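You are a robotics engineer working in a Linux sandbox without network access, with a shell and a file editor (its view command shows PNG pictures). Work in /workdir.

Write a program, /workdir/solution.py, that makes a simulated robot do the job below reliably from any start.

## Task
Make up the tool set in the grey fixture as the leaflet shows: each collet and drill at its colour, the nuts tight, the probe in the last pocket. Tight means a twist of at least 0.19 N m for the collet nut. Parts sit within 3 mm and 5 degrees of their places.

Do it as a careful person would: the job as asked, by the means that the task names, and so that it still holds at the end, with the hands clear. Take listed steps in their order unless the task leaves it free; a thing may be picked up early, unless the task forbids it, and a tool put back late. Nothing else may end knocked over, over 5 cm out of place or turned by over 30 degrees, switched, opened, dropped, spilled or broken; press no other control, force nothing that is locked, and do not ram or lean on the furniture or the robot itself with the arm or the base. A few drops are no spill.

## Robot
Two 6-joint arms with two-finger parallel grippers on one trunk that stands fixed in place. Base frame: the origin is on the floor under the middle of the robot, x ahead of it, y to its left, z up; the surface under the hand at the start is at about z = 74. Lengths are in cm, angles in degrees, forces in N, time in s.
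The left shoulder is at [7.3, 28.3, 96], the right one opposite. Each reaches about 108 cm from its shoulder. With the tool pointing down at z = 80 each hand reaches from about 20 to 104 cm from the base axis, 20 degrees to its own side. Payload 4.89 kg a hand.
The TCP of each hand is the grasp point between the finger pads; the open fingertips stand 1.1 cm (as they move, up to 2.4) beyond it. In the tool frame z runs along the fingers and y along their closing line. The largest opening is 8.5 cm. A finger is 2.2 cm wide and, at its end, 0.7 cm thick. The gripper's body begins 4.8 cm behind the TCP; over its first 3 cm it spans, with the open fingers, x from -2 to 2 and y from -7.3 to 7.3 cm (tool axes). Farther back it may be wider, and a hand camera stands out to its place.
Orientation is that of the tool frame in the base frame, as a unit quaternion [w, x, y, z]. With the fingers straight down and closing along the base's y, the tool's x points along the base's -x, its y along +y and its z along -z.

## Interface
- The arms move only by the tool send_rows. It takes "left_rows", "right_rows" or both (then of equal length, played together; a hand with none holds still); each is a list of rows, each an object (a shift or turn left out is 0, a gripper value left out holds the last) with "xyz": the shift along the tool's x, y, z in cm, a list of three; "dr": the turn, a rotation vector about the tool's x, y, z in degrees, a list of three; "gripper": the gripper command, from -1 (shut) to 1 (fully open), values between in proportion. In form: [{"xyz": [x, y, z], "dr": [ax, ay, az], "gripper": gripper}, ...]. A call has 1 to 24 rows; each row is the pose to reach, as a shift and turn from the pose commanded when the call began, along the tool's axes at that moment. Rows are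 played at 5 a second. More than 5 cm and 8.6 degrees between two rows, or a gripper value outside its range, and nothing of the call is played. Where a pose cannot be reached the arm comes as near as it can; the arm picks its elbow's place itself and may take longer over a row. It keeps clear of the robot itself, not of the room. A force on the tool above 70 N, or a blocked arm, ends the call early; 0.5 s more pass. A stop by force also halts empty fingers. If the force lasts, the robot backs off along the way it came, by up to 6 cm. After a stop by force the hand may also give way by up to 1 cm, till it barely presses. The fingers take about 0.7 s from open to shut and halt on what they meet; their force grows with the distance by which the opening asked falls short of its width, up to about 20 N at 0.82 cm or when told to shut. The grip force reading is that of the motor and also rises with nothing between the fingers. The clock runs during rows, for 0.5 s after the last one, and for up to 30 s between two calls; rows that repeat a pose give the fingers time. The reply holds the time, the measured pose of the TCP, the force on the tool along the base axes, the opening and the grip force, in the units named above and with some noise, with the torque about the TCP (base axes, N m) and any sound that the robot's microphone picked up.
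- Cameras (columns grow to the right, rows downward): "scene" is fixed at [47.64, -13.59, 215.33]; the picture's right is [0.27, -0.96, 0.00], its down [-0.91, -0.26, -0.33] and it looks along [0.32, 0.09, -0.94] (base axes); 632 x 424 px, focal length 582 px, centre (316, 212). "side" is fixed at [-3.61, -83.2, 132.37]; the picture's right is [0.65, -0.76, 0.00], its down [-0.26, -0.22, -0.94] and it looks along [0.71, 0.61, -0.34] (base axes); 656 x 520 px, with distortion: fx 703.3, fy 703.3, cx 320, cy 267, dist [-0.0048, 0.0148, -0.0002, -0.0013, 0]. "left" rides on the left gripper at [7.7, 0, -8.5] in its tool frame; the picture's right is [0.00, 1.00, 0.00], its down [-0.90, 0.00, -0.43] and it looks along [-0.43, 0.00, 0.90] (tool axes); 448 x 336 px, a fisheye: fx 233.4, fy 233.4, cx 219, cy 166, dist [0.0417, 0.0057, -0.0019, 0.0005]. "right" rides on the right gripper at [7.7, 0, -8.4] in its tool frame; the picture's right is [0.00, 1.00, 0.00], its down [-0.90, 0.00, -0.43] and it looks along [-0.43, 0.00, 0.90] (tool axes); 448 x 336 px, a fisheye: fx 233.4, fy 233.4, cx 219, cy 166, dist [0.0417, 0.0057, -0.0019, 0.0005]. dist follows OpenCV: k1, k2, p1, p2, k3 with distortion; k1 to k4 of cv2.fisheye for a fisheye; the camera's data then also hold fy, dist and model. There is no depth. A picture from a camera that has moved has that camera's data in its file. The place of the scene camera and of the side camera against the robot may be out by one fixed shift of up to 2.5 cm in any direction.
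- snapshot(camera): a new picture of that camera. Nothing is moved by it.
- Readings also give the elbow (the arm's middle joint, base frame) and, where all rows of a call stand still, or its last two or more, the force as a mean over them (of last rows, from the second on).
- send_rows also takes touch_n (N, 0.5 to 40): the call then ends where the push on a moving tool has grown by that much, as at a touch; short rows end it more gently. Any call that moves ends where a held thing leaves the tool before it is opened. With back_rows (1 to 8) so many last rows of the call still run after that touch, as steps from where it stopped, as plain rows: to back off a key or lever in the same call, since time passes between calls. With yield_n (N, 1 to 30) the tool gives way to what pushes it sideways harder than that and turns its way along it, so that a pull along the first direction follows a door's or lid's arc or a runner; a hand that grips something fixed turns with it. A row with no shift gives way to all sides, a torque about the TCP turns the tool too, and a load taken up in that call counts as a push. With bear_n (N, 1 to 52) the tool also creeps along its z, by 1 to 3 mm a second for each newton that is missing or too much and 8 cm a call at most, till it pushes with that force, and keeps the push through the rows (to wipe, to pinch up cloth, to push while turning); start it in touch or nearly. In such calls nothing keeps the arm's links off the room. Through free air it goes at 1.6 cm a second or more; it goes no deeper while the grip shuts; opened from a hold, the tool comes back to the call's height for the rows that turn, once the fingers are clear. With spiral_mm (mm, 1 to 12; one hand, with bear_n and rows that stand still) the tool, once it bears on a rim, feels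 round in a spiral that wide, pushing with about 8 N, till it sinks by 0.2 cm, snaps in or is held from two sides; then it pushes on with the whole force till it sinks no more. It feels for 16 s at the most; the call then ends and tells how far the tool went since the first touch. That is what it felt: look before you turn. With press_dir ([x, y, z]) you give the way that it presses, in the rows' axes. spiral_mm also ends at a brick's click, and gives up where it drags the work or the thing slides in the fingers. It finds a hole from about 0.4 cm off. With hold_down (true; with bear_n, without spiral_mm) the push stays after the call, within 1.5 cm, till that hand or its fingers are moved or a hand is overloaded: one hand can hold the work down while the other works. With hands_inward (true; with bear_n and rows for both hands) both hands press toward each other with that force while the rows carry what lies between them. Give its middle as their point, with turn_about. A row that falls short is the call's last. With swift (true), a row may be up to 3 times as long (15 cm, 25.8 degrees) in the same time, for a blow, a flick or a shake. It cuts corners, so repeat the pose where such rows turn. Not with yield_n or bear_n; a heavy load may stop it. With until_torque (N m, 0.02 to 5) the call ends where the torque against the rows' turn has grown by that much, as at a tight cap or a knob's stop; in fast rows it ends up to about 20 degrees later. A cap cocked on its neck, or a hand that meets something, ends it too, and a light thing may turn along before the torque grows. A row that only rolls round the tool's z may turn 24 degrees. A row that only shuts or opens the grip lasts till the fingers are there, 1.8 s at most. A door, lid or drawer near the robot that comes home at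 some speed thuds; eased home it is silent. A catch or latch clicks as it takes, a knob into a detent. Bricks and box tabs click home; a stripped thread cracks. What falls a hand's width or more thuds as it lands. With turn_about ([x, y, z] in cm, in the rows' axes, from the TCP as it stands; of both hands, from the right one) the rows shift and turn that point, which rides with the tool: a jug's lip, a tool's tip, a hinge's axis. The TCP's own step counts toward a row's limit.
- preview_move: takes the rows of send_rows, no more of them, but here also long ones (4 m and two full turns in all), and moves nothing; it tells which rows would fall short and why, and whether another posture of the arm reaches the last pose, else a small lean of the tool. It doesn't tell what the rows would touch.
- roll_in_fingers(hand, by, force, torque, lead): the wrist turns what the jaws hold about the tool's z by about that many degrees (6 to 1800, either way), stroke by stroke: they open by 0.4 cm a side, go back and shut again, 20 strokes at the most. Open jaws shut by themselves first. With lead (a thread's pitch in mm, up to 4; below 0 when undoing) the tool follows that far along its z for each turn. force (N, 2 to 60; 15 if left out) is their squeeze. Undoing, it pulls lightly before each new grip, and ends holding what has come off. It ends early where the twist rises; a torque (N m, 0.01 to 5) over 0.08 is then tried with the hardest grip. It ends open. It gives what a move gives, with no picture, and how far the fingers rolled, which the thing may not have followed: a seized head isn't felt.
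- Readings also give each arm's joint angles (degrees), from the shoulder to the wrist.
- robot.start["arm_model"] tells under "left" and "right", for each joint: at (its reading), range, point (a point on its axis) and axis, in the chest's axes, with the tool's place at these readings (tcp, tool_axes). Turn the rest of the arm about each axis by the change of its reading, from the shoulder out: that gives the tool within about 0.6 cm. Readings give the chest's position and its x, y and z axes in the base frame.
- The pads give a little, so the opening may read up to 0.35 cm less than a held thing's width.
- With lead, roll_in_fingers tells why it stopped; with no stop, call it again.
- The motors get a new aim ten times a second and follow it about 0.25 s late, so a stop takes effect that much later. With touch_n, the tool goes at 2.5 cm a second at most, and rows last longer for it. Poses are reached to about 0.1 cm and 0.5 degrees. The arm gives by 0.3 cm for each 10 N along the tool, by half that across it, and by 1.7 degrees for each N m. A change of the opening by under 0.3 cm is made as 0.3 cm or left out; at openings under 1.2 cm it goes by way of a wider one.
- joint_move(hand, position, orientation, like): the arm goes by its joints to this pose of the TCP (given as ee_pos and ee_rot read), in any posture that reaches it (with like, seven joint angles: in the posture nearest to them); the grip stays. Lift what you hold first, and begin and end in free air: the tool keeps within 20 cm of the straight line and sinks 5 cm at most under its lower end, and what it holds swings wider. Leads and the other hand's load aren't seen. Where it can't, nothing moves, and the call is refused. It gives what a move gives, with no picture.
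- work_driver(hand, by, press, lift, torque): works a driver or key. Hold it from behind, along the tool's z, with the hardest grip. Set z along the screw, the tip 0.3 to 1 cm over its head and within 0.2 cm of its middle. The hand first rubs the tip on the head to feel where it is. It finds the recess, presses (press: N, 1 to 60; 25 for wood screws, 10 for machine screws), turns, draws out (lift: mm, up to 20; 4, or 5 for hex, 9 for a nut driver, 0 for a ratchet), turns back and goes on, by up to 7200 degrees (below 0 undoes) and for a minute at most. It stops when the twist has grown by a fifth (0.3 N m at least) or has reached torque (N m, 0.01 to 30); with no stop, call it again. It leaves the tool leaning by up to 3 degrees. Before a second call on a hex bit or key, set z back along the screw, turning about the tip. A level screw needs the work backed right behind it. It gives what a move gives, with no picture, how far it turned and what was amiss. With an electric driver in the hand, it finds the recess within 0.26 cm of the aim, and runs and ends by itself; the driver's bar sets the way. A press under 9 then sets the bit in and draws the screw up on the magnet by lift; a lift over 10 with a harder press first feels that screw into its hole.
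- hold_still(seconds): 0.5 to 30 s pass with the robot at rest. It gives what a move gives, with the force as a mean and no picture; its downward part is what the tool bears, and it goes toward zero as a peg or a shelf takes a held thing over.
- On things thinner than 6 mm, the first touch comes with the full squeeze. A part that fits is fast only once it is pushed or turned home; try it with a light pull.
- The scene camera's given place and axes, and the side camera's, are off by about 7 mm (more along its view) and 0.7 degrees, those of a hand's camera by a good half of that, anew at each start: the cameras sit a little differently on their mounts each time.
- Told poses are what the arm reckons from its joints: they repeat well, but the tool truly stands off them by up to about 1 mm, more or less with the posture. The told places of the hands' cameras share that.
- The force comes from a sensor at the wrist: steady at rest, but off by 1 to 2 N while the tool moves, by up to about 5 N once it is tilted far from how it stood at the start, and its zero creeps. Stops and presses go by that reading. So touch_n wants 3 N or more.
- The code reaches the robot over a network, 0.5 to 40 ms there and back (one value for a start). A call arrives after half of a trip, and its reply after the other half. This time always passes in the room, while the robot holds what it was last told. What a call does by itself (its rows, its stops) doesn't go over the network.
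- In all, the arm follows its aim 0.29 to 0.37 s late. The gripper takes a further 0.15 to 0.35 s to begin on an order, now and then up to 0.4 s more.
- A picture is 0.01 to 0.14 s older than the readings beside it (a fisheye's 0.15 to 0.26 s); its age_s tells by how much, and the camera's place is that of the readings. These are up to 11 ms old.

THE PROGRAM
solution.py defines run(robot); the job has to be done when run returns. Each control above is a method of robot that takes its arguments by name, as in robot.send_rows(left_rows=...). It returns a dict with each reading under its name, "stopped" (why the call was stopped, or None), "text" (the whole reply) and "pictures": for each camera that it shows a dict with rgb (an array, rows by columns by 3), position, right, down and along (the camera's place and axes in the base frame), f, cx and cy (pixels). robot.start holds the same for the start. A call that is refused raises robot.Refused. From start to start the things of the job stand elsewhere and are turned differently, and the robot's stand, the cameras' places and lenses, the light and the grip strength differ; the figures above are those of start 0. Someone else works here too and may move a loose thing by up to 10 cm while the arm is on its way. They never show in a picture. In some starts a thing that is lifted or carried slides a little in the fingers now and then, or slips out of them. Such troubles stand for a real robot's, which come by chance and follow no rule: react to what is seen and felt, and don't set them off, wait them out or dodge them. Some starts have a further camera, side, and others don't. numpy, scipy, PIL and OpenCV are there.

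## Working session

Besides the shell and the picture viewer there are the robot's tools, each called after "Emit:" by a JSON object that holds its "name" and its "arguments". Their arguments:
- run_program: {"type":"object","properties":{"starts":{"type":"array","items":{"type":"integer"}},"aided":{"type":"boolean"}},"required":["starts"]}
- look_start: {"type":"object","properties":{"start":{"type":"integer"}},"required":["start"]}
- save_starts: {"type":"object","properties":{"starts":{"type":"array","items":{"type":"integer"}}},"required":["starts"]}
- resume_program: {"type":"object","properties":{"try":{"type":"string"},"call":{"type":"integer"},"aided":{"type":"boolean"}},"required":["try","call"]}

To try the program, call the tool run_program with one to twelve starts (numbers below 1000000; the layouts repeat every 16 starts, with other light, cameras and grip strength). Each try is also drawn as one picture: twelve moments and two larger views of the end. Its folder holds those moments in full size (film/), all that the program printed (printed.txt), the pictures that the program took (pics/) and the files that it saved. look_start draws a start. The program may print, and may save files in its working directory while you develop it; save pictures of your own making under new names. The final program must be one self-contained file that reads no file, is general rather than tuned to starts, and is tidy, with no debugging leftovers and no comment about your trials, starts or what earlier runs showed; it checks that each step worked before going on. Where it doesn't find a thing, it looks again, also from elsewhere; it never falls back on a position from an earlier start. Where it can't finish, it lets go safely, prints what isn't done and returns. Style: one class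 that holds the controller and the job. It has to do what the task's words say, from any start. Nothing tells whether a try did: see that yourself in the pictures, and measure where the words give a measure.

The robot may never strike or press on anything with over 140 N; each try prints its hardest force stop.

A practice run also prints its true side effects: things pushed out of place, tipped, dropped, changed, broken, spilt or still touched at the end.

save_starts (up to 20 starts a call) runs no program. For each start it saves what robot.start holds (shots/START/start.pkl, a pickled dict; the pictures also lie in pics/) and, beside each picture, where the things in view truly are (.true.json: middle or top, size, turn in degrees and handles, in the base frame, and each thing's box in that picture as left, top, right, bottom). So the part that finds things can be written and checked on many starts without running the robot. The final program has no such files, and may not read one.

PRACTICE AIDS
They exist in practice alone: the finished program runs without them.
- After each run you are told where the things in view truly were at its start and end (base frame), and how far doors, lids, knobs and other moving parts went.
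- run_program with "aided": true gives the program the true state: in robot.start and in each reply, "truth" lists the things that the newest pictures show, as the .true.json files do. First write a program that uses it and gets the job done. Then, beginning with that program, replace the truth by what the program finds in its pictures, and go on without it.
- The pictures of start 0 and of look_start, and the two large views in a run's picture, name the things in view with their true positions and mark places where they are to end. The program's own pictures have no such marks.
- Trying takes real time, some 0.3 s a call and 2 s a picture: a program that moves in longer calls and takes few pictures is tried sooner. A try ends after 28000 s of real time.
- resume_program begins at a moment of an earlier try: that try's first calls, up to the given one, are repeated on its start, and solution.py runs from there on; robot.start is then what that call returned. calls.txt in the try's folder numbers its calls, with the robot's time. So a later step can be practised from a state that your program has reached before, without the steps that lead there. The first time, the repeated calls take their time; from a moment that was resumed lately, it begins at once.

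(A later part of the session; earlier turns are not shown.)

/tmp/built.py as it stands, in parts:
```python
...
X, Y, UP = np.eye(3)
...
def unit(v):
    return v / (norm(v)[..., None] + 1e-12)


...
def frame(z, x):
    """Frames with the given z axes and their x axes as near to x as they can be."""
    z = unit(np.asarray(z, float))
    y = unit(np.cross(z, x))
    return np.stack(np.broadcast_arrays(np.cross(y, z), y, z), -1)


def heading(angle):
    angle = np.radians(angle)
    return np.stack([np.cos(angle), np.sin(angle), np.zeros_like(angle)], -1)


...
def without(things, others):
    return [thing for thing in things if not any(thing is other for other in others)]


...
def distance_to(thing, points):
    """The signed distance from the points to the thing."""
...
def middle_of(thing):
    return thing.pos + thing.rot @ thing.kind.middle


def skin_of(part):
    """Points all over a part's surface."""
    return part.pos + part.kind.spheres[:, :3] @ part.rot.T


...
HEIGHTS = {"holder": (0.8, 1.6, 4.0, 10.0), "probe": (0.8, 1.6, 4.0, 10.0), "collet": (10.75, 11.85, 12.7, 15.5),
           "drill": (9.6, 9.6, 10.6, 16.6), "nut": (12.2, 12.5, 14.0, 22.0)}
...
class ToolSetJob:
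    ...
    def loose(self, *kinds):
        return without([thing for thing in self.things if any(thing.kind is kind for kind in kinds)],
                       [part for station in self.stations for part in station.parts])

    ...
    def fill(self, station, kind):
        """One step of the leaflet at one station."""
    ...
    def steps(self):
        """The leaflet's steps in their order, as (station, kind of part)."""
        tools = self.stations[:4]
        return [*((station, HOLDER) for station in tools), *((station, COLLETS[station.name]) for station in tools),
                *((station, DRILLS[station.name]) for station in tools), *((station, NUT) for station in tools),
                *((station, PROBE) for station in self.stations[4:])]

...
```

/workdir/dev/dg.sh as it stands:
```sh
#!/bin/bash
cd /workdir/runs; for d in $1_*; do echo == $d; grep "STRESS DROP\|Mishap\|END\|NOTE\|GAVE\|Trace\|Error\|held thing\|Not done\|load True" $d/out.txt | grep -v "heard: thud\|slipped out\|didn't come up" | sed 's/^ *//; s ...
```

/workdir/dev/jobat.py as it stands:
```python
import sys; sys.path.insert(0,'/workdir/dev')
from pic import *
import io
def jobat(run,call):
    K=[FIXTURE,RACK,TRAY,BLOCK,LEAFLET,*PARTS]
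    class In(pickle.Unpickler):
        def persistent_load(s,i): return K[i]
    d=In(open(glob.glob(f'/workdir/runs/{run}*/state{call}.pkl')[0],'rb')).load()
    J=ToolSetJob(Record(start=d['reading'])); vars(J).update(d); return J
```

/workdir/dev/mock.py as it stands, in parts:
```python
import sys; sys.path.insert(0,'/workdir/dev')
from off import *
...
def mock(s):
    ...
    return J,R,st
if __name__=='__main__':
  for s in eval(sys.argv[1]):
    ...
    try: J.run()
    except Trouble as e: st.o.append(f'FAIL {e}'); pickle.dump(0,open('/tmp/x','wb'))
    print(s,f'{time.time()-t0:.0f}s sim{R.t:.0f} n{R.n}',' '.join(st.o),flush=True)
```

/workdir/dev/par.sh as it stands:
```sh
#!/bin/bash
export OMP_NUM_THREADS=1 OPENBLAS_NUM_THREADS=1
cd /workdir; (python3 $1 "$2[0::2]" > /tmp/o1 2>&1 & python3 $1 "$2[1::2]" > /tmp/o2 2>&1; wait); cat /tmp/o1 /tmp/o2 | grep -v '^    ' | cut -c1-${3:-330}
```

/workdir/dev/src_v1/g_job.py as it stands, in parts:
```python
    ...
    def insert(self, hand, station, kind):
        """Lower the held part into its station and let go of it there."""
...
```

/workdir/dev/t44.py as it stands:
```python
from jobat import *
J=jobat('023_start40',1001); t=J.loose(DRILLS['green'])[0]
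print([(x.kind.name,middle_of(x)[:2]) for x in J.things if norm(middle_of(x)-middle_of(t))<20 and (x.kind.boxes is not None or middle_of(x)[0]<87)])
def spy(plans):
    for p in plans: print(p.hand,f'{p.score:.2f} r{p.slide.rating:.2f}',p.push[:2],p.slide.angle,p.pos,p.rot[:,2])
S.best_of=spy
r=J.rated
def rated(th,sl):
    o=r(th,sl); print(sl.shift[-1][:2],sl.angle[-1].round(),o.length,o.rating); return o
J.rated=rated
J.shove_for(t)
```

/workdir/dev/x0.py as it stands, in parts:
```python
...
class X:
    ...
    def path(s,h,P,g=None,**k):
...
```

```bash
cd /workdir/dev; sed -i '/^r=J.rated/,/^J.rated=rated/d' t44.py; time python3 t44.py | grep -v "^\["; cat > mockstuck.py <<'E'
# parts dropped so that they rest against something: how often does the planner get them?
import sys; sys.path.insert(0,'/workdir/dev')
from mock import *
import mock as M
def case(seed):
    rng=np.random.default_rng(seed); s=seed%16; fam=['holder','collet','drill','probe','nut'][seed%5]
    J,R,st=M.mock(s); steps=J.steps(); order=['holder','collet','drill','nut','probe'].index(fam); k=rng.integers(4)*(fam!='probe')
    station,kind=steps[4*order+k]
    for a,b in steps[:4*order+k]:
        p=J.loose(b)[0]; p.pos=a.pos+HEIGHTS[b.family][0]*UP; p.rot=np.eye(3); a.parts.append(p)
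    t=J.loose(kind)[0]; J.things=without(J.things,J.loose(kind)[1:]); J.tighten=J.seat=lambda p:None
    gap=lambda:min(distance_to(o,skin_of(t)).min() for o in without(J.things,[t]))
    def put(m,a): t.rot=frame(heading(a),UP); t.pos=m+kind.radius*UP-t.rot@kind.middle
    while True:
        m=J.fixture.pos+[rng.uniform(-20,8),rng.uniform(-35,35),0]; a=rng.uniform(0,360); put(m,a)
        if gap()<0.05: continue
        d=heading(a+rng.choice([90,-90]))
        for i in range(int(rng.uniform(0,12)/.2)):
            put(m+.2*d,a)
            if gap()<0.02:
                for da in (3,-3):
                    put(m+.2*d,a+da)
                    if gap()>=0.02: a+=da; break
                else: break
            m=m+.2*d
        put(m,a)
        if gap()<0.6: break
    sh=J.shove
    def shove(h,p):
        R.expect=0; m0=middle_of(p); sh(h,p); st.o.append(f'shove{(middle_of(p)-m0)[:2].round()}')
        for _ in range(20):
            if gap()<0: 
                o=min(without(J.things,[t]),key=lambda o:distance_to(o,skin_of(t)).min()); g=np.array([distance_to(o,skin_of(t)+.05*e).min() for e in (X,Y)])-gap(); t.pos=t.pos+.1*np.r_[unit(g),0]
    J.shove=shove; t0=time.time()
    try: J.fill(station,kind)
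    except Trouble as e: st.o.append(f'FAIL {e}')
    print(seed,kind.name,(m-J.fixture.pos)[:2].round(),f'{a%180:.0f} {time.time()-t0:.0f}s',' '.join(st.o[1:]),flush=True)
if __name__=='__main__':
    for seed in eval(sys.argv[1]): case(seed)
E
cd /workdir; timeout 540 dev/par.sh dev/mockstuck.py "list(range(30))" 200; cat /tmp/o1 /tmp/o2 | wc -l
```

```text
left -7.88 r-5.23 [-0.07  1.9 ] 0.0 [ 83.66 -10.97  76.95] [ 0.39 -0.16 -0.91]
left -7.91 r-5.26 [-0.12  3.4 ] 0.0 [ 83.66 -10.97  76.95] [ 0.39 -0.16 -0.91]
left -7.96 r-5.30 [-0.19  5.4 ] 0.0 [ 83.66 -10.97  76.95] [ 0.39 -0.16 -0.91]
left -8.03 r-5.37 [-0.3   8.39] 0.0 [ 83.66 -10.97  76.95] [ 0.39 -0.16 -0.91]
left -8.11 r-5.46 [-0.44 12.39] 0.0 [ 83.66 -10.97  76.95] [ 0.39 -0.16 -0.91]
left -6.53 r-3.88 [-0.62 17.39] 0.0 [ 83.66 -10.97  76.95] [ 0.39 -0.16 -0.91]
right -7.91 r-5.23 [-0.07  1.9 ] 0.0 [ 83.66 -10.97  76.95] [ 0.39 -0.16 -0.91]
right -7.94 r-5.26 [-0.12  3.4 ] 0.0 [ 83.66 -10.97  76.95] [ 0.39 -0.16 -0.91]
right -7.99 r-5.30 [-0.19  5.4 ] 0.0 [ 83.66 -10.97  76.95] [ 0.39 -0.16 -0.91]
right -8.05 r-5.37 [-0.3   8.39] 0.0 [ 83.66 -10.97  76.95] [ 0.39 -0.16 -0.91]
right -8.14 r-5.46 [-0.44 12.39] 0.0 [ 83.66 -10.97  76.95] [ 0.39 -0.16 -0.91]
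right -6.56 r-3.88 [-0.62 17.39] 0.0 [ 83.66 -10.97  76.95] [ 0.39 -0.16 -0.91]
left -7.56 r-5.28 [ 0.07 -1.9 ] 0.0 [83.38  0.4  76.76] [ 0.65  0.27 -0.71]
left -7.64 r-5.36 [ 0.12 -3.4 ] 0.0 [83.38  0.4  76.76] [ 0.65  0.27 -0.71]
left -7.79 r-5.48 [ 0.19 -5.4 ] 0.0 [83.68  0.53 76.85] [ 0.53  0.22 -0.82]
left -8.27 r-5.65 [ 0.3  -8.39] 0.0 [83.58  0.99 76.88] [ 0.24  0.1  -0.97]
left -8.52 r-5.88 [  0.44 -12.39] 0.0 [83.22  0.64 76.94] [ 0.39  0.16 -0.91]
right -7.55 r-5.28 [ 0.07 -1.9 ] 0.0 [83.57  1.06 76.61] [ 0.57  0.   -0.82]
right -7.63 r-5.36 [ 0.12 -3.4 ] 0.0 [83.57  1.06 76.61] [ 0.57  0.   -0.82]
right -7.75 r-5.48 [ 0.19 -5.4 ] 0.0 [83.57  1.06 76.61] [ 0.57  0.   -0.82]
right -8.29 r-5.65 [ 0.3  -8.39] 0.0 [83.43  0.51 76.85] [ 0.3   0.3  -0.91]
right -8.52 r-5.88 [  0.44 -12.39] 0.0 [83.43  0.51 76.85] [ 0.3   0.3  -0.91]
right -8.10 r-5.32 [  0.62 -17.39] 0.0 [83.45  0.11 76.94] [ 0.3   0.3  -0.91]
left -7.77 r-4.97 [-0.89 -1.68] 4.376350389484144 [83.86  1.29 76.64] [ 0.27 -0.65 -0.71]
left -6.58 r-3.78 [-1.59 -3.  ] 8.702223789946796 [83.86  1.29 76.64] [ 0.27 -0.65 -0.71]
left -4.80 r-2.01 [-2.53 -4.77] 14.311041262606407 [83.86  1.29 76.64] [ 0.27 -0.65 -0.71]
right -7.73 r-4.97 [-0.89 -1.68] 4.376350389484144 [83.59  0.29 76.76] [ 0.65  0.27 -0.71]
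right -6.54 r-3.78 [-1.59 -3.  ] 8.702223789946796 [83.59  0.29 76.76] [ 0.65  0.27 -0.71]
right -4.76 r-2.01 [-2.53 -4.77] 14.311041262606407 [83.59  0.29 76.76] [ 0.65  0.27 -0.71]
28
real	0m8.073s
user	0m7.191s
sys	0m1.085s
```

```bash
cat /tmp/o1 /tmp/o2 | cut -c1-200; pkill -f mockstuck
```

```text
0 holder [  4. -33.] 104 61s drag r90/4.7w3.16 r60/2.0
2 yellow drill [ -6. -28.] 180 179s shove[-8.  0.] shove[-1.  0.] shove[0. 1.] shove[ 1. -0.] shove[-0. -1.] shove[0. 1.] shove[-0. -1.] shove[0. 1.] FAIL no way to fetch the yellow drill
4 nut [-8. -5.] 104 27s drag l-85/0.5 l-75/1.9
6 blue collet [ 6. 10.] 63 11s FAIL no grip on the blue collet
8 probe [ 10. -12.] 101 22s drag r-60/2.2w4.0 r-60/1.1w4.0
10 holder [  3. -31.] 114 40s drag r78/3.2w3.16 r50/2.3
12 green drill [ 5. 22.] 156 29s drag l-80/-2.7 drag l-84/-1.3 l-75/0.9
14 nut [-9. 17.] 179 1s l-75/1.6
16 green collet [  3. -32.] 106 10s drag r-97/0.7 r-75/1.4
18 probe [-17.  12.] 103 3s r-60/2.1w4.0
20 holder [-16.  -4.] 39 114s drag l-90/4.5w3.16 r45/2.8
22 yellow drill [  5. -10.] 90 9s FAIL no grip on the yellow drill
24 nut [-3. 24.] 31 28s drag l100/2.0 l-60/2.3
1 blue collet [-15.  -7.] 73 28s drag r-88/1.2 stage r90/1.1 r-75/1.4
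3 probe [  8. -25.] 153 12s stage r105/1.5w4.0 r-50/2.5w4.0
5 holder [ 4. 26.] 109 6s stage l105/2.0 l45/2.4
7 yellow drill [-11.  23.] 179 45s drag r-90/-2.2 stage r-90/-0.0 r-75/1.1
9 nut [ 7. 33.] 138 13s drag l-129/2.6 l-75/1.6
11 red collet [  6. -17.] 19 13s drag r78/2.0 r-75/1.6
13 probe [6. 3.] 85 204s shove[ 0. -1.] shove[ 0. -1.] shove[-1. -1.] FAIL no grip on the probe
15 holder [-17.  23.] 128 5s stage l105/1.7 l-35/2.2
17 green drill [-15. -22.] 163 1s r-75/1.0
19 nut [  5. -14.] 1 13s FAIL no grip on the nut
21 blue collet [-9. 21.] 38 37s drag r54/1.7 l-75/1.3
23 probe [-17.  23.] 112 4s r-75/2.0w4.0
25 holder [  2. -26.] 9 40s drag r-78/4.4w2.0 r-60/1.9
27 red drill [  4. -33.] 125 91s drag r90/-1.8 drag r90/-1.3 drag r90/-1.2 drag r90/-1.3 drag r90/-1.1 drag r90/-1.1 drag r-90/-0.6 drag r90/-0.7 FAIL no way to fetch the red drill
29 nut [ 4. 30.] 116 19s drag l95/3.1 l-60/2.2
```

```bash
cd /workdir; dev/mk.sh z_dev.py; cp -r dev/src dev/src_v6; grep -n "^STRESS\|^LIMIT" solution.py
```

```text
2021 /workdir/solution.py
1881:STRESS = 0
1882:LIMIT = 2200
```

Emit:
{"name": "run_program", "arguments": {"starts": [56,59,60,61,62,63]}}

```text
start 56: the program ran to its end; ended at 2589 s after 967 calls; force stops 0; side effects: none; picture: runs/024_start56/film.png
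truly, at the start (base frame, cm): collet holder middle [77.4, 34.1, 80.5], turned 154.0 degrees; red-topped collet middle [75.2, -4.0, 75.7], turned 130.0 degrees; red-banded drill middle [77.4, -15.1, 79.0], turned -99.0 degrees; collet holder middle [65.2, 30.8, 76.2], turned -81.0 degrees; blue-topped collet middle [84.1, 22.2, 75.7], turned 71.0 degrees; blue-banded drill middle [75.9, -25.0, 79.2], turned -99.0 degrees; collet holder middle [100.3, 26.3, 76.2], turned -77.0 degrees; green-topped collet middle [82.5, 0.5, 75.7], turned -175.0 degrees; green-banded drill middle [78.1, -10.1, 79.5], turned -99.0 degrees; collet holder middle [98.5, -34.3, 76.2], turned -49.0 degrees; yellow-topped collet middle [79.0, 22.3, 75.7], turned 150.0 degrees; yellow-banded drill middle [76.6, -20.0, 79.7], turned -99.0 degrees; setting probe middle [80.6, -33.1, 83.9], turned -73.0 degrees; collet nut middle [63.8, 10.8, 75.1], turned -162.0 degrees; collet nut middle [66.3, 2.8, 75.1], turned 63.0 degrees; collet nut middle [68.5, -4.9, 75.1], turned 120.0 degrees
truly, at the end (base frame, cm): collet holder middle [90.0, 13.0, 81.0], turned 88.0 degrees; red-topped collet middle [90.0, 12.9, 86.5], turned 142.0 degrees; red-banded drill middle [90.1, 12.9, 88.0], turned -61.0 degrees; collet holder middle [90.0, 5.0, 81.0], turned -92.0 degrees; blue-topped collet middle [90.0, 5.0, 86.5], turned -58.0 degrees; blue-banded drill middle [90.0, 5.0, 88.2], turned -86.0 degrees; collet holder middle [90.0, -3.0, 81.0], turned -92.0 degrees; green-topped collet middle [90.0, -2.9, 86.5], turned -175.0 degrees; green-banded drill middle [90.0, -2.9, 88.5], turned -95.0 degrees; collet holder middle [90.0, -11.0, 81.0], turned -92.0 degrees; yellow-topped collet middle [90.0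, -11.0, 86.5], turned 113.0 degrees; yellow-banded drill middle [90.0, -11.0, 88.7], turned -84.0 degrees; setting probe middle [90.0, -19.0, 84.1], turned -92.0 degrees; collet nut middle [90.0, -11.0, 87.3], turned 175.0 degrees; collet nut middle [90.0, 13.0, 87.3], turned 71.0 degrees; collet nut middle [90.0, 5.0, 87.3], turned 140.0 degrees

start 59: the program ran to its end; ended at 2223 s after 831 calls; force stops 0; side effects: none; picture: runs/024_start59/film.png
truly, at the start (base frame, cm): collet holder middle [99.2, 37.9, 76.2], turned -46.0 degrees; red-topped collet middle [76.1, -4.2, 75.7], turned 29.0 degrees; red-banded drill middle [76.6, -16.6, 79.0], turned -86.0 degrees; collet holder middle [66.9, 31.4, 76.2], turned -138.0 degrees; blue-topped collet middle [70.3, 12.1, 75.7], turned -144.0 degrees; blue-banded drill middle [77.2, -26.6, 79.2], turned -86.0 degrees; collet holder middle [85.1, 40.0, 76.2], turned 176.0 degrees; green-topped collet middle [83.0, 4.4, 75.7], turned 154.0 degrees; green-banded drill middle [76.3, -11.6, 79.5], turned -86.0 degrees; collet holder middle [81.4, -45.3, 76.2], turned -59.0 degrees; yellow-topped collet middle [81.7, 17.3, 75.7], turned 8.0 degrees; yellow-banded drill middle [76.9, -21.6, 79.7], turned -86.0 degrees; setting probe middle [91.1, -27.3, 76.1], turned -2.0 degrees; collet nut middle [66.7, 19.2, 75.1], turned -155.0 degrees; collet nut middle [67.0, 1.8, 75.1], turned -90.0 degrees; collet nut middle [68.8, -8.4, 75.1], turned 177.0 degrees
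truly, at the end (base frame, cm): collet holder middle [90.0, -11.0, 81.0], turned -92.0 degrees; red-topped collet middle [90.0, 13.1, 86.5], turned 34.0 degrees; red-banded drill middle [90.0, 13.1, 88.0], turned -55.0 degrees; collet holder middle [90.0, 5.0, 81.0], turned -92.0 degrees; blue-topped collet middle [90.0, 5.0, 86.5], turned -152.0 degrees; blue-banded drill middle [90.0, 5.0, 88.2], turned -72.0 degrees; collet holder middle [90.0, 13.1, 81.0], turned -92.0 degrees; green-topped collet middle [90.0, -3.0, 86.5], turned 142.0 degrees; green-banded drill middle [90.0, -3.0, 88.5], turned -84.0 degrees; collet holder middle [90.0, -3.0, 81.0], turned -92.0 degrees; yellow-topped collet middle [90.0, -11.1, 86.5], turned -11.0 degrees; yellow-banded drill middle [90.0, -11.0, 88.7], turned -69.0 degrees; setting probe middle [90.0, -19.1, 84.1], turned -92.0 degrees; collet nut middle [90.0, 13.1, 87.3], turned -155.0 degrees; collet nut middle [90.0, 5.0, 87.3], turned -76.0 degrees; collet nut middle [90.0, -3.0, 87.3], turned -161.0 degrees

start 60: the program ran to its end; ended at 2263 s after 852 calls; force stops 0; side effects: none; picture: runs/024_start60/film.png
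truly, at the start (base frame, cm): collet holder middle [84.4, 39.6, 76.2], turned -34.0 degrees; red-topped collet middle [66.3, 0.6, 75.7], turned 31.0 degrees; red-banded drill middle [77.5, -13.0, 79.0], turned -90.0 degrees; collet holder middle [101.6, 31.2, 76.2], turned 53.0 degrees; blue-topped collet middle [83.9, 21.9, 75.7], turned 136.0 degrees; blue-banded drill middle [77.5, -23.0, 79.2], turned -90.0 degrees; collet holder middle [65.1, 27.3, 76.2], turned -149.0 degrees; green-topped collet middle [83.1, 1.5, 75.7], turned 91.0 degrees; green-banded drill middle [77.5, -8.0, 79.5], turned -90.0 degrees; collet holder middle [68.0, -44.2, 76.2], turned 174.0 degrees; yellow-topped collet middle [77.5, 12.0, 76.2], turned -90.0 degrees; yellow-banded drill middle [77.5, -18.0, 79.7], turned -90.0 degrees; setting probe middle [89.9, -27.9, 76.1], turned -11.0 degrees; collet nut middle [70.0, 14.1, 75.1], turned -116.0 degrees; collet nut middle [66.2, 6.7, 75.1], turned -150.0 degrees; collet nut middle [68.9, -9.2, 75.1], turned 10.0 degrees
truly, at the end (base frame, cm): collet holder middle [90.0, -3.1, 81.0], turned -92.0 degrees; red-topped collet middle [90.0, 13.0, 86.5], turned 50.0 degrees; red-banded drill middle [90.0, 13.0, 88.0], turned -61.0 degrees; collet holder middle [90.0, -11.0, 81.0], turned -91.0 degrees; blue-topped collet middle [90.0, 5.0, 86.5], turned 23.0 degrees; blue-banded drill middle [90.0, 5.0, 88.2], turned -76.0 degrees; collet holder middle [90.0, 12.9, 81.0], turned -92.0 degrees; green-topped collet middle [90.0, -3.0, 86.5], turned 72.0 degrees; green-banded drill middle [90.0, -3.0, 88.5], turned -89.0 degrees; collet holder middle [90.0, 5.0, 81.0], turned -92.0 degrees; yellow-topped collet middle [90.0,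 -11.0, 86.5], turned -114.0 degrees; yellow-banded drill middle [90.0, -11.0, 88.7], turned -87.0 degrees; setting probe middle [90.0, -19.0, 84.1], turned -91.0 degrees; collet nut middle [90.0, 12.9, 87.3], turned -119.0 degrees; collet nut middle [90.0, 5.0, 87.3], turned -137.0 degrees; collet nut middle [90.0, -3.1, 87.3], turned -8.0 degrees

start 61: the program ran to its end; ended at 2915 s after 1127 calls; force stops 0; side effects: none; picture: runs/024_start61/film.png
truly, at the start (base frame, cm): collet holder middle [67.1, 38.4, 76.2], turned -69.0 degrees; red-topped collet middle [77.2, 18.5, 76.2], turned -89.0 degrees; red-banded drill middle [76.6, -4.8, 79.0], turned -97.0 degrees; collet holder middle [101.6, 23.6, 76.0], turned 81.0 degrees; blue-topped collet middle [70.7, 29.7, 75.7], turned -110.0 degrees; blue-banded drill middle [75.4, -14.7, 79.2], turned -97.0 degrees; collet holder middle [96.5, 45.1, 76.2], turned 105.0 degrees; green-topped collet middle [77.3, 13.5, 76.2], turned -89.0 degrees; green-banded drill middle [77.1, 0.2, 79.5], turned -97.0 degrees; collet holder middle [82.6, -37.9, 76.2], turned -127.0 degrees; yellow-topped collet middle [82.5, 19.4, 75.7], turned -3.0 degrees; yellow-banded drill middle [76.0, -9.7, 79.7], turned -97.0 degrees; setting probe middle [99.8, -27.9, 76.1], turned -117.0 degrees; collet nut middle [67.0, 23.0, 75.1], turned 80.0 degrees; collet nut middle [68.7, 13.8, 75.1], turned 67.0 degrees; collet nut middle [68.1, -1.2, 75.1], turned -56.0 degrees
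truly, at the end (base frame, cm): collet holder middle [90.0, 7.0, 81.0], turned -92.0 degrees; red-topped collet middle [90.0, 23.0, 86.5], turned -69.0 degrees; red-banded drill middle [90.1, 23.0, 88.0], turned -104.0 degrees; collet holder middle [90.0, -1.0, 81.0], turned 88.0 degrees; blue-topped collet middle [90.0, 15.0, 86.5], turned -122.0 degrees; blue-banded drill middle [90.0, 15.0, 88.2], turned -87.0 degrees; collet holder middle [90.0, 23.0, 81.0], turned -92.0 degrees; green-topped collet middle [90.0, 7.1, 86.5], turned -101.0 degrees; green-banded drill middle [90.0, 7.1, 88.5], turned -100.0 degrees; collet holder middle [90.0, 15.0, 81.0], turned -92.0 degrees; yellow-topped collet middle [90.0, -1.0, 86.5], turned -41.0 degrees; yellow-banded drill middle [90.0, -1.0, 88.7], turned -89.0 degrees; setting probe middle [90.0, -9.0, 84.1], turned -89.0 degrees; collet nut middle [90.0, 15.0, 87.3], turned 78.0 degrees; collet nut middle [90.0, 23.0, 87.3], turned 74.0 degrees; collet nut middle [90.0, 7.0, 87.3], turned -27.0 degrees

start 62: the program ran to its end; ended at 2523 s after 951 calls; force stops 0; side effects: none; picture: runs/024_start62/film.png
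truly, at the start (base frame, cm): collet holder middle [99.9, 14.7, 76.2], turned -26.0 degrees; red-topped collet middle [72.7, -8.3, 75.7], turned -2.0 degrees; red-banded drill middle [80.2, -27.3, 79.0], turned -86.0 degrees; collet holder middle [74.8, 33.3, 76.2], turned -55.0 degrees; blue-topped collet middle [72.5, 9.4, 75.7], turned 129.0 degrees; blue-banded drill middle [80.9, -37.2, 79.2], turned -86.0 degrees; collet holder middle [67.0, 22.0, 76.2], turned -97.0 degrees; green-topped collet middle [80.1, -12.7, 75.7], turned 167.0 degrees; green-banded drill middle [79.9, -22.3, 79.5], turned -86.0 degrees; collet holder middle [81.8, -55.4, 76.2], turned 148.0 degrees; yellow-topped collet middle [82.4, -1.1, 75.7], turned 134.0 degrees; yellow-banded drill middle [80.6, -32.2, 79.7], turned -86.0 degrees; setting probe middle [102.8, -46.7, 76.1], turned 40.0 degrees; collet nut middle [65.8, 1.9, 75.1], turned -122.0 degrees; collet nut middle [67.5, -9.6, 75.1], turned 179.0 degrees; collet nut middle [70.0, -18.0, 75.1], turned -128.0 degrees
truly, at the end (base frame, cm): collet holder middle [90.0, 2.9, 81.0], turned 88.0 degrees; red-topped collet middle [90.0, 2.9, 86.5], turned 3.0 degrees; red-banded drill middle [90.1, 2.9, 88.0], turned -57.0 degrees; collet holder middle [90.0, -5.1, 81.0], turned -92.0 degrees; blue-topped collet middle [90.0, -5.1, 86.5], turned 118.0 degrees; blue-banded drill middle [90.0, -5.1, 88.2], turned -75.0 degrees; collet holder middle [90.0, -13.0, 81.0], turned -92.0 degrees; green-topped collet middle [90.0, -13.0, 86.5], turned 123.0 degrees; green-banded drill middle [89.9, -13.1, 88.5], turned -80.0 degrees; collet holder middle [90.0, -21.0, 81.0], turned -92.0 degrees; yellow-topped collet middle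 [90.0, -21.0, 86.5], turned 118.0 degrees; yellow-banded drill middle [90.0, -21.0, 88.7], turned -80.0 degrees; setting probe middle [90.0, -29.0, 84.1], turned -91.0 degrees; collet nut middle [90.0, 2.9, 87.3], turned -104.0 degrees; collet nut middle [90.0, -5.1, 87.3], turned -163.0 degrees; collet nut middle [90.0, -13.0, 87.3], turned -143.0 degrees

start 63: the program ran to its end; ended at 2519 s after 1011 calls; force stops 0; side effects: none; picture: runs/024_start63/film.png
truly, at the start (base frame, cm): collet holder middle [68.1, 35.0, 76.2], turned -132.0 degrees; red-topped collet middle [77.2, 19.9, 75.7], turned 173.0 degrees; red-banded drill middle [82.2, -1.2, 79.0], turned -84.0 degrees; collet holder middle [84.7, 50.9, 76.2], turned 1.0 degrees; blue-topped collet middle [87.5, 30.4, 75.7], turned -117.0 degrees; blue-banded drill middle [83.3, -11.2, 79.2], turned -84.0 degrees; collet holder middle [77.9, 49.4, 80.2], turned -104.0 degrees; green-topped collet middle [87.9, 9.6, 75.7], turned -162.0 degrees; green-banded drill middle [81.7, 3.7, 79.5], turned -84.0 degrees; collet holder middle [73.8, -21.5, 76.2], turned -127.0 degrees; yellow-topped collet middle [88.3, 17.8, 75.7], turned 31.0 degrees; yellow-banded drill middle [82.7, -6.2, 79.7], turned -84.0 degrees; setting probe middle [103.8, -24.8, 76.1], turned -125.0 degrees; collet nut middle [71.2, 21.1, 75.1], turned -108.0 degrees; collet nut middle [71.5, 11.7, 75.1], turned 103.0 degrees; collet nut middle [73.7, 3.4, 75.1], turned 67.0 degrees
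truly, at the end (base frame, cm): collet holder middle [95.0, 14.9, 81.0], turned -92.0 degrees; red-topped collet middle [95.0, 22.9, 86.5], turned -180.0 degrees; red-banded drill middle [95.0, 22.9, 88.0], turned -118.0 degrees; collet holder middle [95.0, -1.1, 81.0], turned -91.0 degrees; blue-topped collet middle [95.0, 15.0, 86.5], turned -161.0 degrees; blue-banded drill middle [95.0, 15.0, 88.2], turned -103.0 degrees; collet holder middle [95.0, 22.9, 81.0], turned 88.0 degrees; green-topped collet middle [95.0, 7.0, 86.5], turned 173.0 degrees; green-banded drill middle [95.0, 7.0, 88.5], turned -86.0 degrees; collet holder middle [95.0, 7.1, 81.0], turned -92.0 degrees; yellow-topped collet middle [95.0, -1.1, 86.5], turned 22.0 degrees; yellow-banded drill middle [95.0, -1.1, 88.7], turned -81.0 degrees; setting probe middle [95.0, -9.0, 84.1], turned -88.0 degrees; collet nut middle [95.0, 22.9, 87.3], turned -109.0 degrees; collet nut middle [95.0, 14.9, 87.3], turned 110.0 degrees; collet nut middle [95.0, 7.1, 87.3], turned 88.0 degrees
```

```bash
/workdir/dev/dg.sh 024; cd /workdir/runs; grep twists 024*/out.txt | sed 's/.*start//; s/.out.txt: *twists//' | sed 's/\[.*\(.\{44\}\)$/..\1/' | cut -c1-60 | paste - - ; grep -h "feel True" 024*/out.txt | awk '{k=$6; sub(/\[.*/,"",k); if (k ~ /red|blue|green|yellow/) {k=$7; sub(/\[.*/,"",k)}; a[k]=a[k]" "$5} END {for (k in a) print k, a[k]}' | cut -c1-330
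```

```text
== 024_start56
Mishap: the holder isn't where it was.
#292 load True holder[90.17 -3.56 87.64]t8 w4.6
#418 load True blue collet[90.13  4.99 91.2 ]t14 w2.49
END calls 967 sim 2588.8 real 1582 cpu 450 mem 475
6 0.04 0.41]  0.05  0.37] 1 0.29 0.5 ] 2 0.09 0.59] 
== 024_start59
END calls 831 sim 2223.0 real 1382 cpu 361 mem 413
5 0.01 0.51] 4 0.05 0.38] 3 0.06 0.36]  0.11  0.37] 
== 024_start60
#180 load True holder[89.98 -2.88 87.79]t8 w4.6
END calls 852 sim 2262.9 real 1360 cpu 322 mem 413
5 0.11 0.34] 5 0.04 0.39] 6 0.09 0.38] 8 0.22 0.57] 
== 024_start61
#103 SLIP
#356 SLIP
#509 SLIP
#669 load True blue drill[90.39 15.28 94.54]t1 w0.79
END calls 1127 sim 2915.2 real 1772 cpu 554 mem 441
 0.28  0.63] 1 0.19 0.62]  0.2   0.67]  0.05  0.32] 
== 024_start62
#87 load True holder[91.44  1.94 90.79]t44 w4.55
#134 load True holder[90.77 -5.12 90.39]t16 w4.58
Mishap: the holder isn't where it was.
#319 load True holder[ 90.15 -20.7   90.07]t8 w4.55
END calls 951 sim 2522.8 real 1589 cpu 444 mem 432
4 0.02 0.37] 8 0.2  0.42]  0.06  0.4 ]  0.07  0.39] 
== 024_start63
END calls 1011 sim 2519.2 real 1599 cpu 423 mem 411
-0.    0.36] 8 0.16 0.26]  0.2   0.31] 7 0.04 0.36] 
56 [0.05 0.04 0.04 0.04 0.04 0.06 0.04 0.41]	56 ..5  0.07  0.03  0.01  0.01  0.07  0.05  0.37]
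56 ...04 0.07 0.06 0.03 0.01 0.06 0.21 0.29 0.5 ]	56 ...01 0.06 0.03 0.07 0.04 0.05 0.12 0.09 0.59]
59 [0.03 0.09 0.04 0.06 0.01 0.05 0.01 0.51]	59 ...05 0.01 0.06 0.04 0.06 0.03 0.04 0.05 0.38]
59 ...05 0.06 0.03 0.04 0.05 0.02 0.03 0.06 0.36]	59 ..3  0.03  0.07  0.08 -0.05  0.09  0.11  0.37]
60 ...03 0.01 0.04 0.07 0.01 0.03 0.05 0.11 0.34]	60 ...05 0.05 0.04 0.06 0.07 0.07 0.05 0.04 0.39]
60 ...03 0.03 0.04 0.02 0.05 0.04 0.06 0.09 0.38]	60 ...06 0.04 0.03 0.02 0.03 0.05 0.08 0.22 0.57]
61 ..2  0.05  0.03  0.07  0.05 -0.01  0.28  0.63]	61 ...03 0.08 0.01 0.05 0.   0.05 0.21 0.19 0.62]
61 ..5 -0.02  0.05  0.04  0.04  0.04  0.2   0.67]	61 ..   0.05 -0.02 -0.05  0.02  0.05  0.05  0.32]
62 ...07 0.02 0.11 0.04 0.08 0.06 0.04 0.02 0.37]	62 ...03 0.08 0.04 0.05 0.07 0.04 0.08 0.2  0.42]
62 ..6  0.05  0.06  0.02  0.03  0.01  0.06  0.4 ]	62 ..5  0.1   0.15  0.1   0.12 -0.    0.07  0.39]
63 ..4  0.06  0.01  0.06  0.05  0.01 -0.    0.36]	63 ...03 0.05 0.05 0.05 0.04 0.27 0.28 0.16 0.26]
63 ..2  0.05  0.01  0.09  0.05  0.04  0.2   0.31]	63 ...04 0.02 0.07 0.01 0.04 0.03 0.07 0.04 0.36]
drill  -0.07 -0.07 -0.09 -0.08 -0.12 -0.11 -0.05 -0.07 -0.06 -0.05 -0.01 -0.00 -0.08 -0.06 -0.04 -0.05 -0.05 -0.05 -0.08 -0.03 -0.22 0.04 -0.04 0.07
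nut  0.40 -0.06 0.38 -0.05 0.40 -0.06 0.42 -0.03 0.40 -0.04 0.39 -0.04 0.39 -0.04 0.37 -0.10 0.47 0.02 0.47 0.01 0.41 0.01 0.40 -0.05 0.41 -0.03 0.40 -0.04 0.41 -0.05 0.43 -0.02 0.41 -0.03 0.41 -0.04 0.41 -0.03 0.43 -0.02 0.54 0.09 0.55 0.08 0.53 0.06 0.42 -0.02
collet  -0.02 -0.03 -0.01 0.00 -0.01 -0.03 -0.01 -0.03 0.04 0.05 0.05 0.00 -0.01 0.03 -0.02 -0.03 -0.01 0.00 -0.01 0.00 0.11 0.12 0.10 0.11
probe  0.64 -0.07 0.62 0.60 -0.07 0.61 -0.08 0.65 -0.04 0.66 -0.06 0.66 0.65 0.66 -0.05
holder  0.64 -0.06 0.63 -0.05 0.63 -0.04 0.67 0.65 -0.05 0.64 -0.05 0.61 -0.08 0.61 0.60 -0.07 0.64 -0.08 0.63 0.01 0.65 -0.01 0.71 -0.05 0.70 -0.06 0.66 -0.05 0.69 -0.05 0.65 -0.06 0.63 0.68 -0.03 0.65 0.49 -0.04 0.66 0.64 0.66 0.67 -0.02 0.66 -0.05 0.67 0.66 -0.04 0.75 0.79 0.06 0.77 0.06 0.67 0.76 0.08 0.79 -0.03
```

```bash
cd /workdir; ls; ls dev dev/src; wc -l dev/src/*; cat dev/mk.sh dev/mks.sh
```

```text
__pycache__
dev
fx.py
mont.py
ortho.py
pics
runs
shots
solution.py
start0
v
dev:
band.py
cal.pkl
cal.py
cal2.pkl
cam.py
com.py
crop.py
dg.sh
ed.py
evaldet.py
gchk.py
hard.py
hit.py
inh2.py
inh3.py
inh4.sh
inh5.py
inhand.py
jobat.py
last.py
loads.pkl
loadset.py
loadview.py
mk.sh
mks.sh
mock.py
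mockclear.py
mockdrop.py
mockstuck.py
off.py
par.sh
pic.py
rd.py
res.py
rum.py
sheet.py
slips.py
src
src_v1
src_v2
src_v3
src_v4
src_v5
src_v6
t43.py
t44.py
tip.py
weak.py
world0.pkl
world1.pkl
world10.pkl
world11.pkl
world12.pkl
world13.pkl
world14.pkl
world15.pkl
world2.pkl
world3.pkl
world4.pkl
world5.pkl
world6.pkl
world7.pkl
world8.pkl
world9.pkl
x0.py

dev/src:
a_head.py
b_geom.py
c_kinds.py
d2_detect.py
d3_grips.py
d_pics.py
e_motion.py
f_plan.py
f_survey0.py
g_job.py
z_dev.py
    24 dev/src/a_head.py
   131 dev/src/b_geom.py
   168 dev/src/c_kinds.py
   188 dev/src/d2_detect.py
   125 dev/src/d3_grips.py
   248 dev/src/d_pics.py
   366 dev/src/e_motion.py
   204 dev/src/f_plan.py
    50 dev/src/f_survey0.py
   423 dev/src/g_job.py
   144 dev/src/z_dev.py
  2071 total
#!/bin/bash
cd /workdir/dev/src
cat a_head.py b_geom.py c_kinds.py d_pics.py d2_detect.py d3_grips.py e_motion.py f_plan.py g_job.py $@ > /workdir/solution.py
python3 -m py_compile /workdir/solution.py && wc -l /workdir/solution.py
#!/bin/bash
/workdir/dev/mk.sh z_dev.py; sed -i "s/^STRESS = 0/STRESS = $1/" /workdir/solution.py
```

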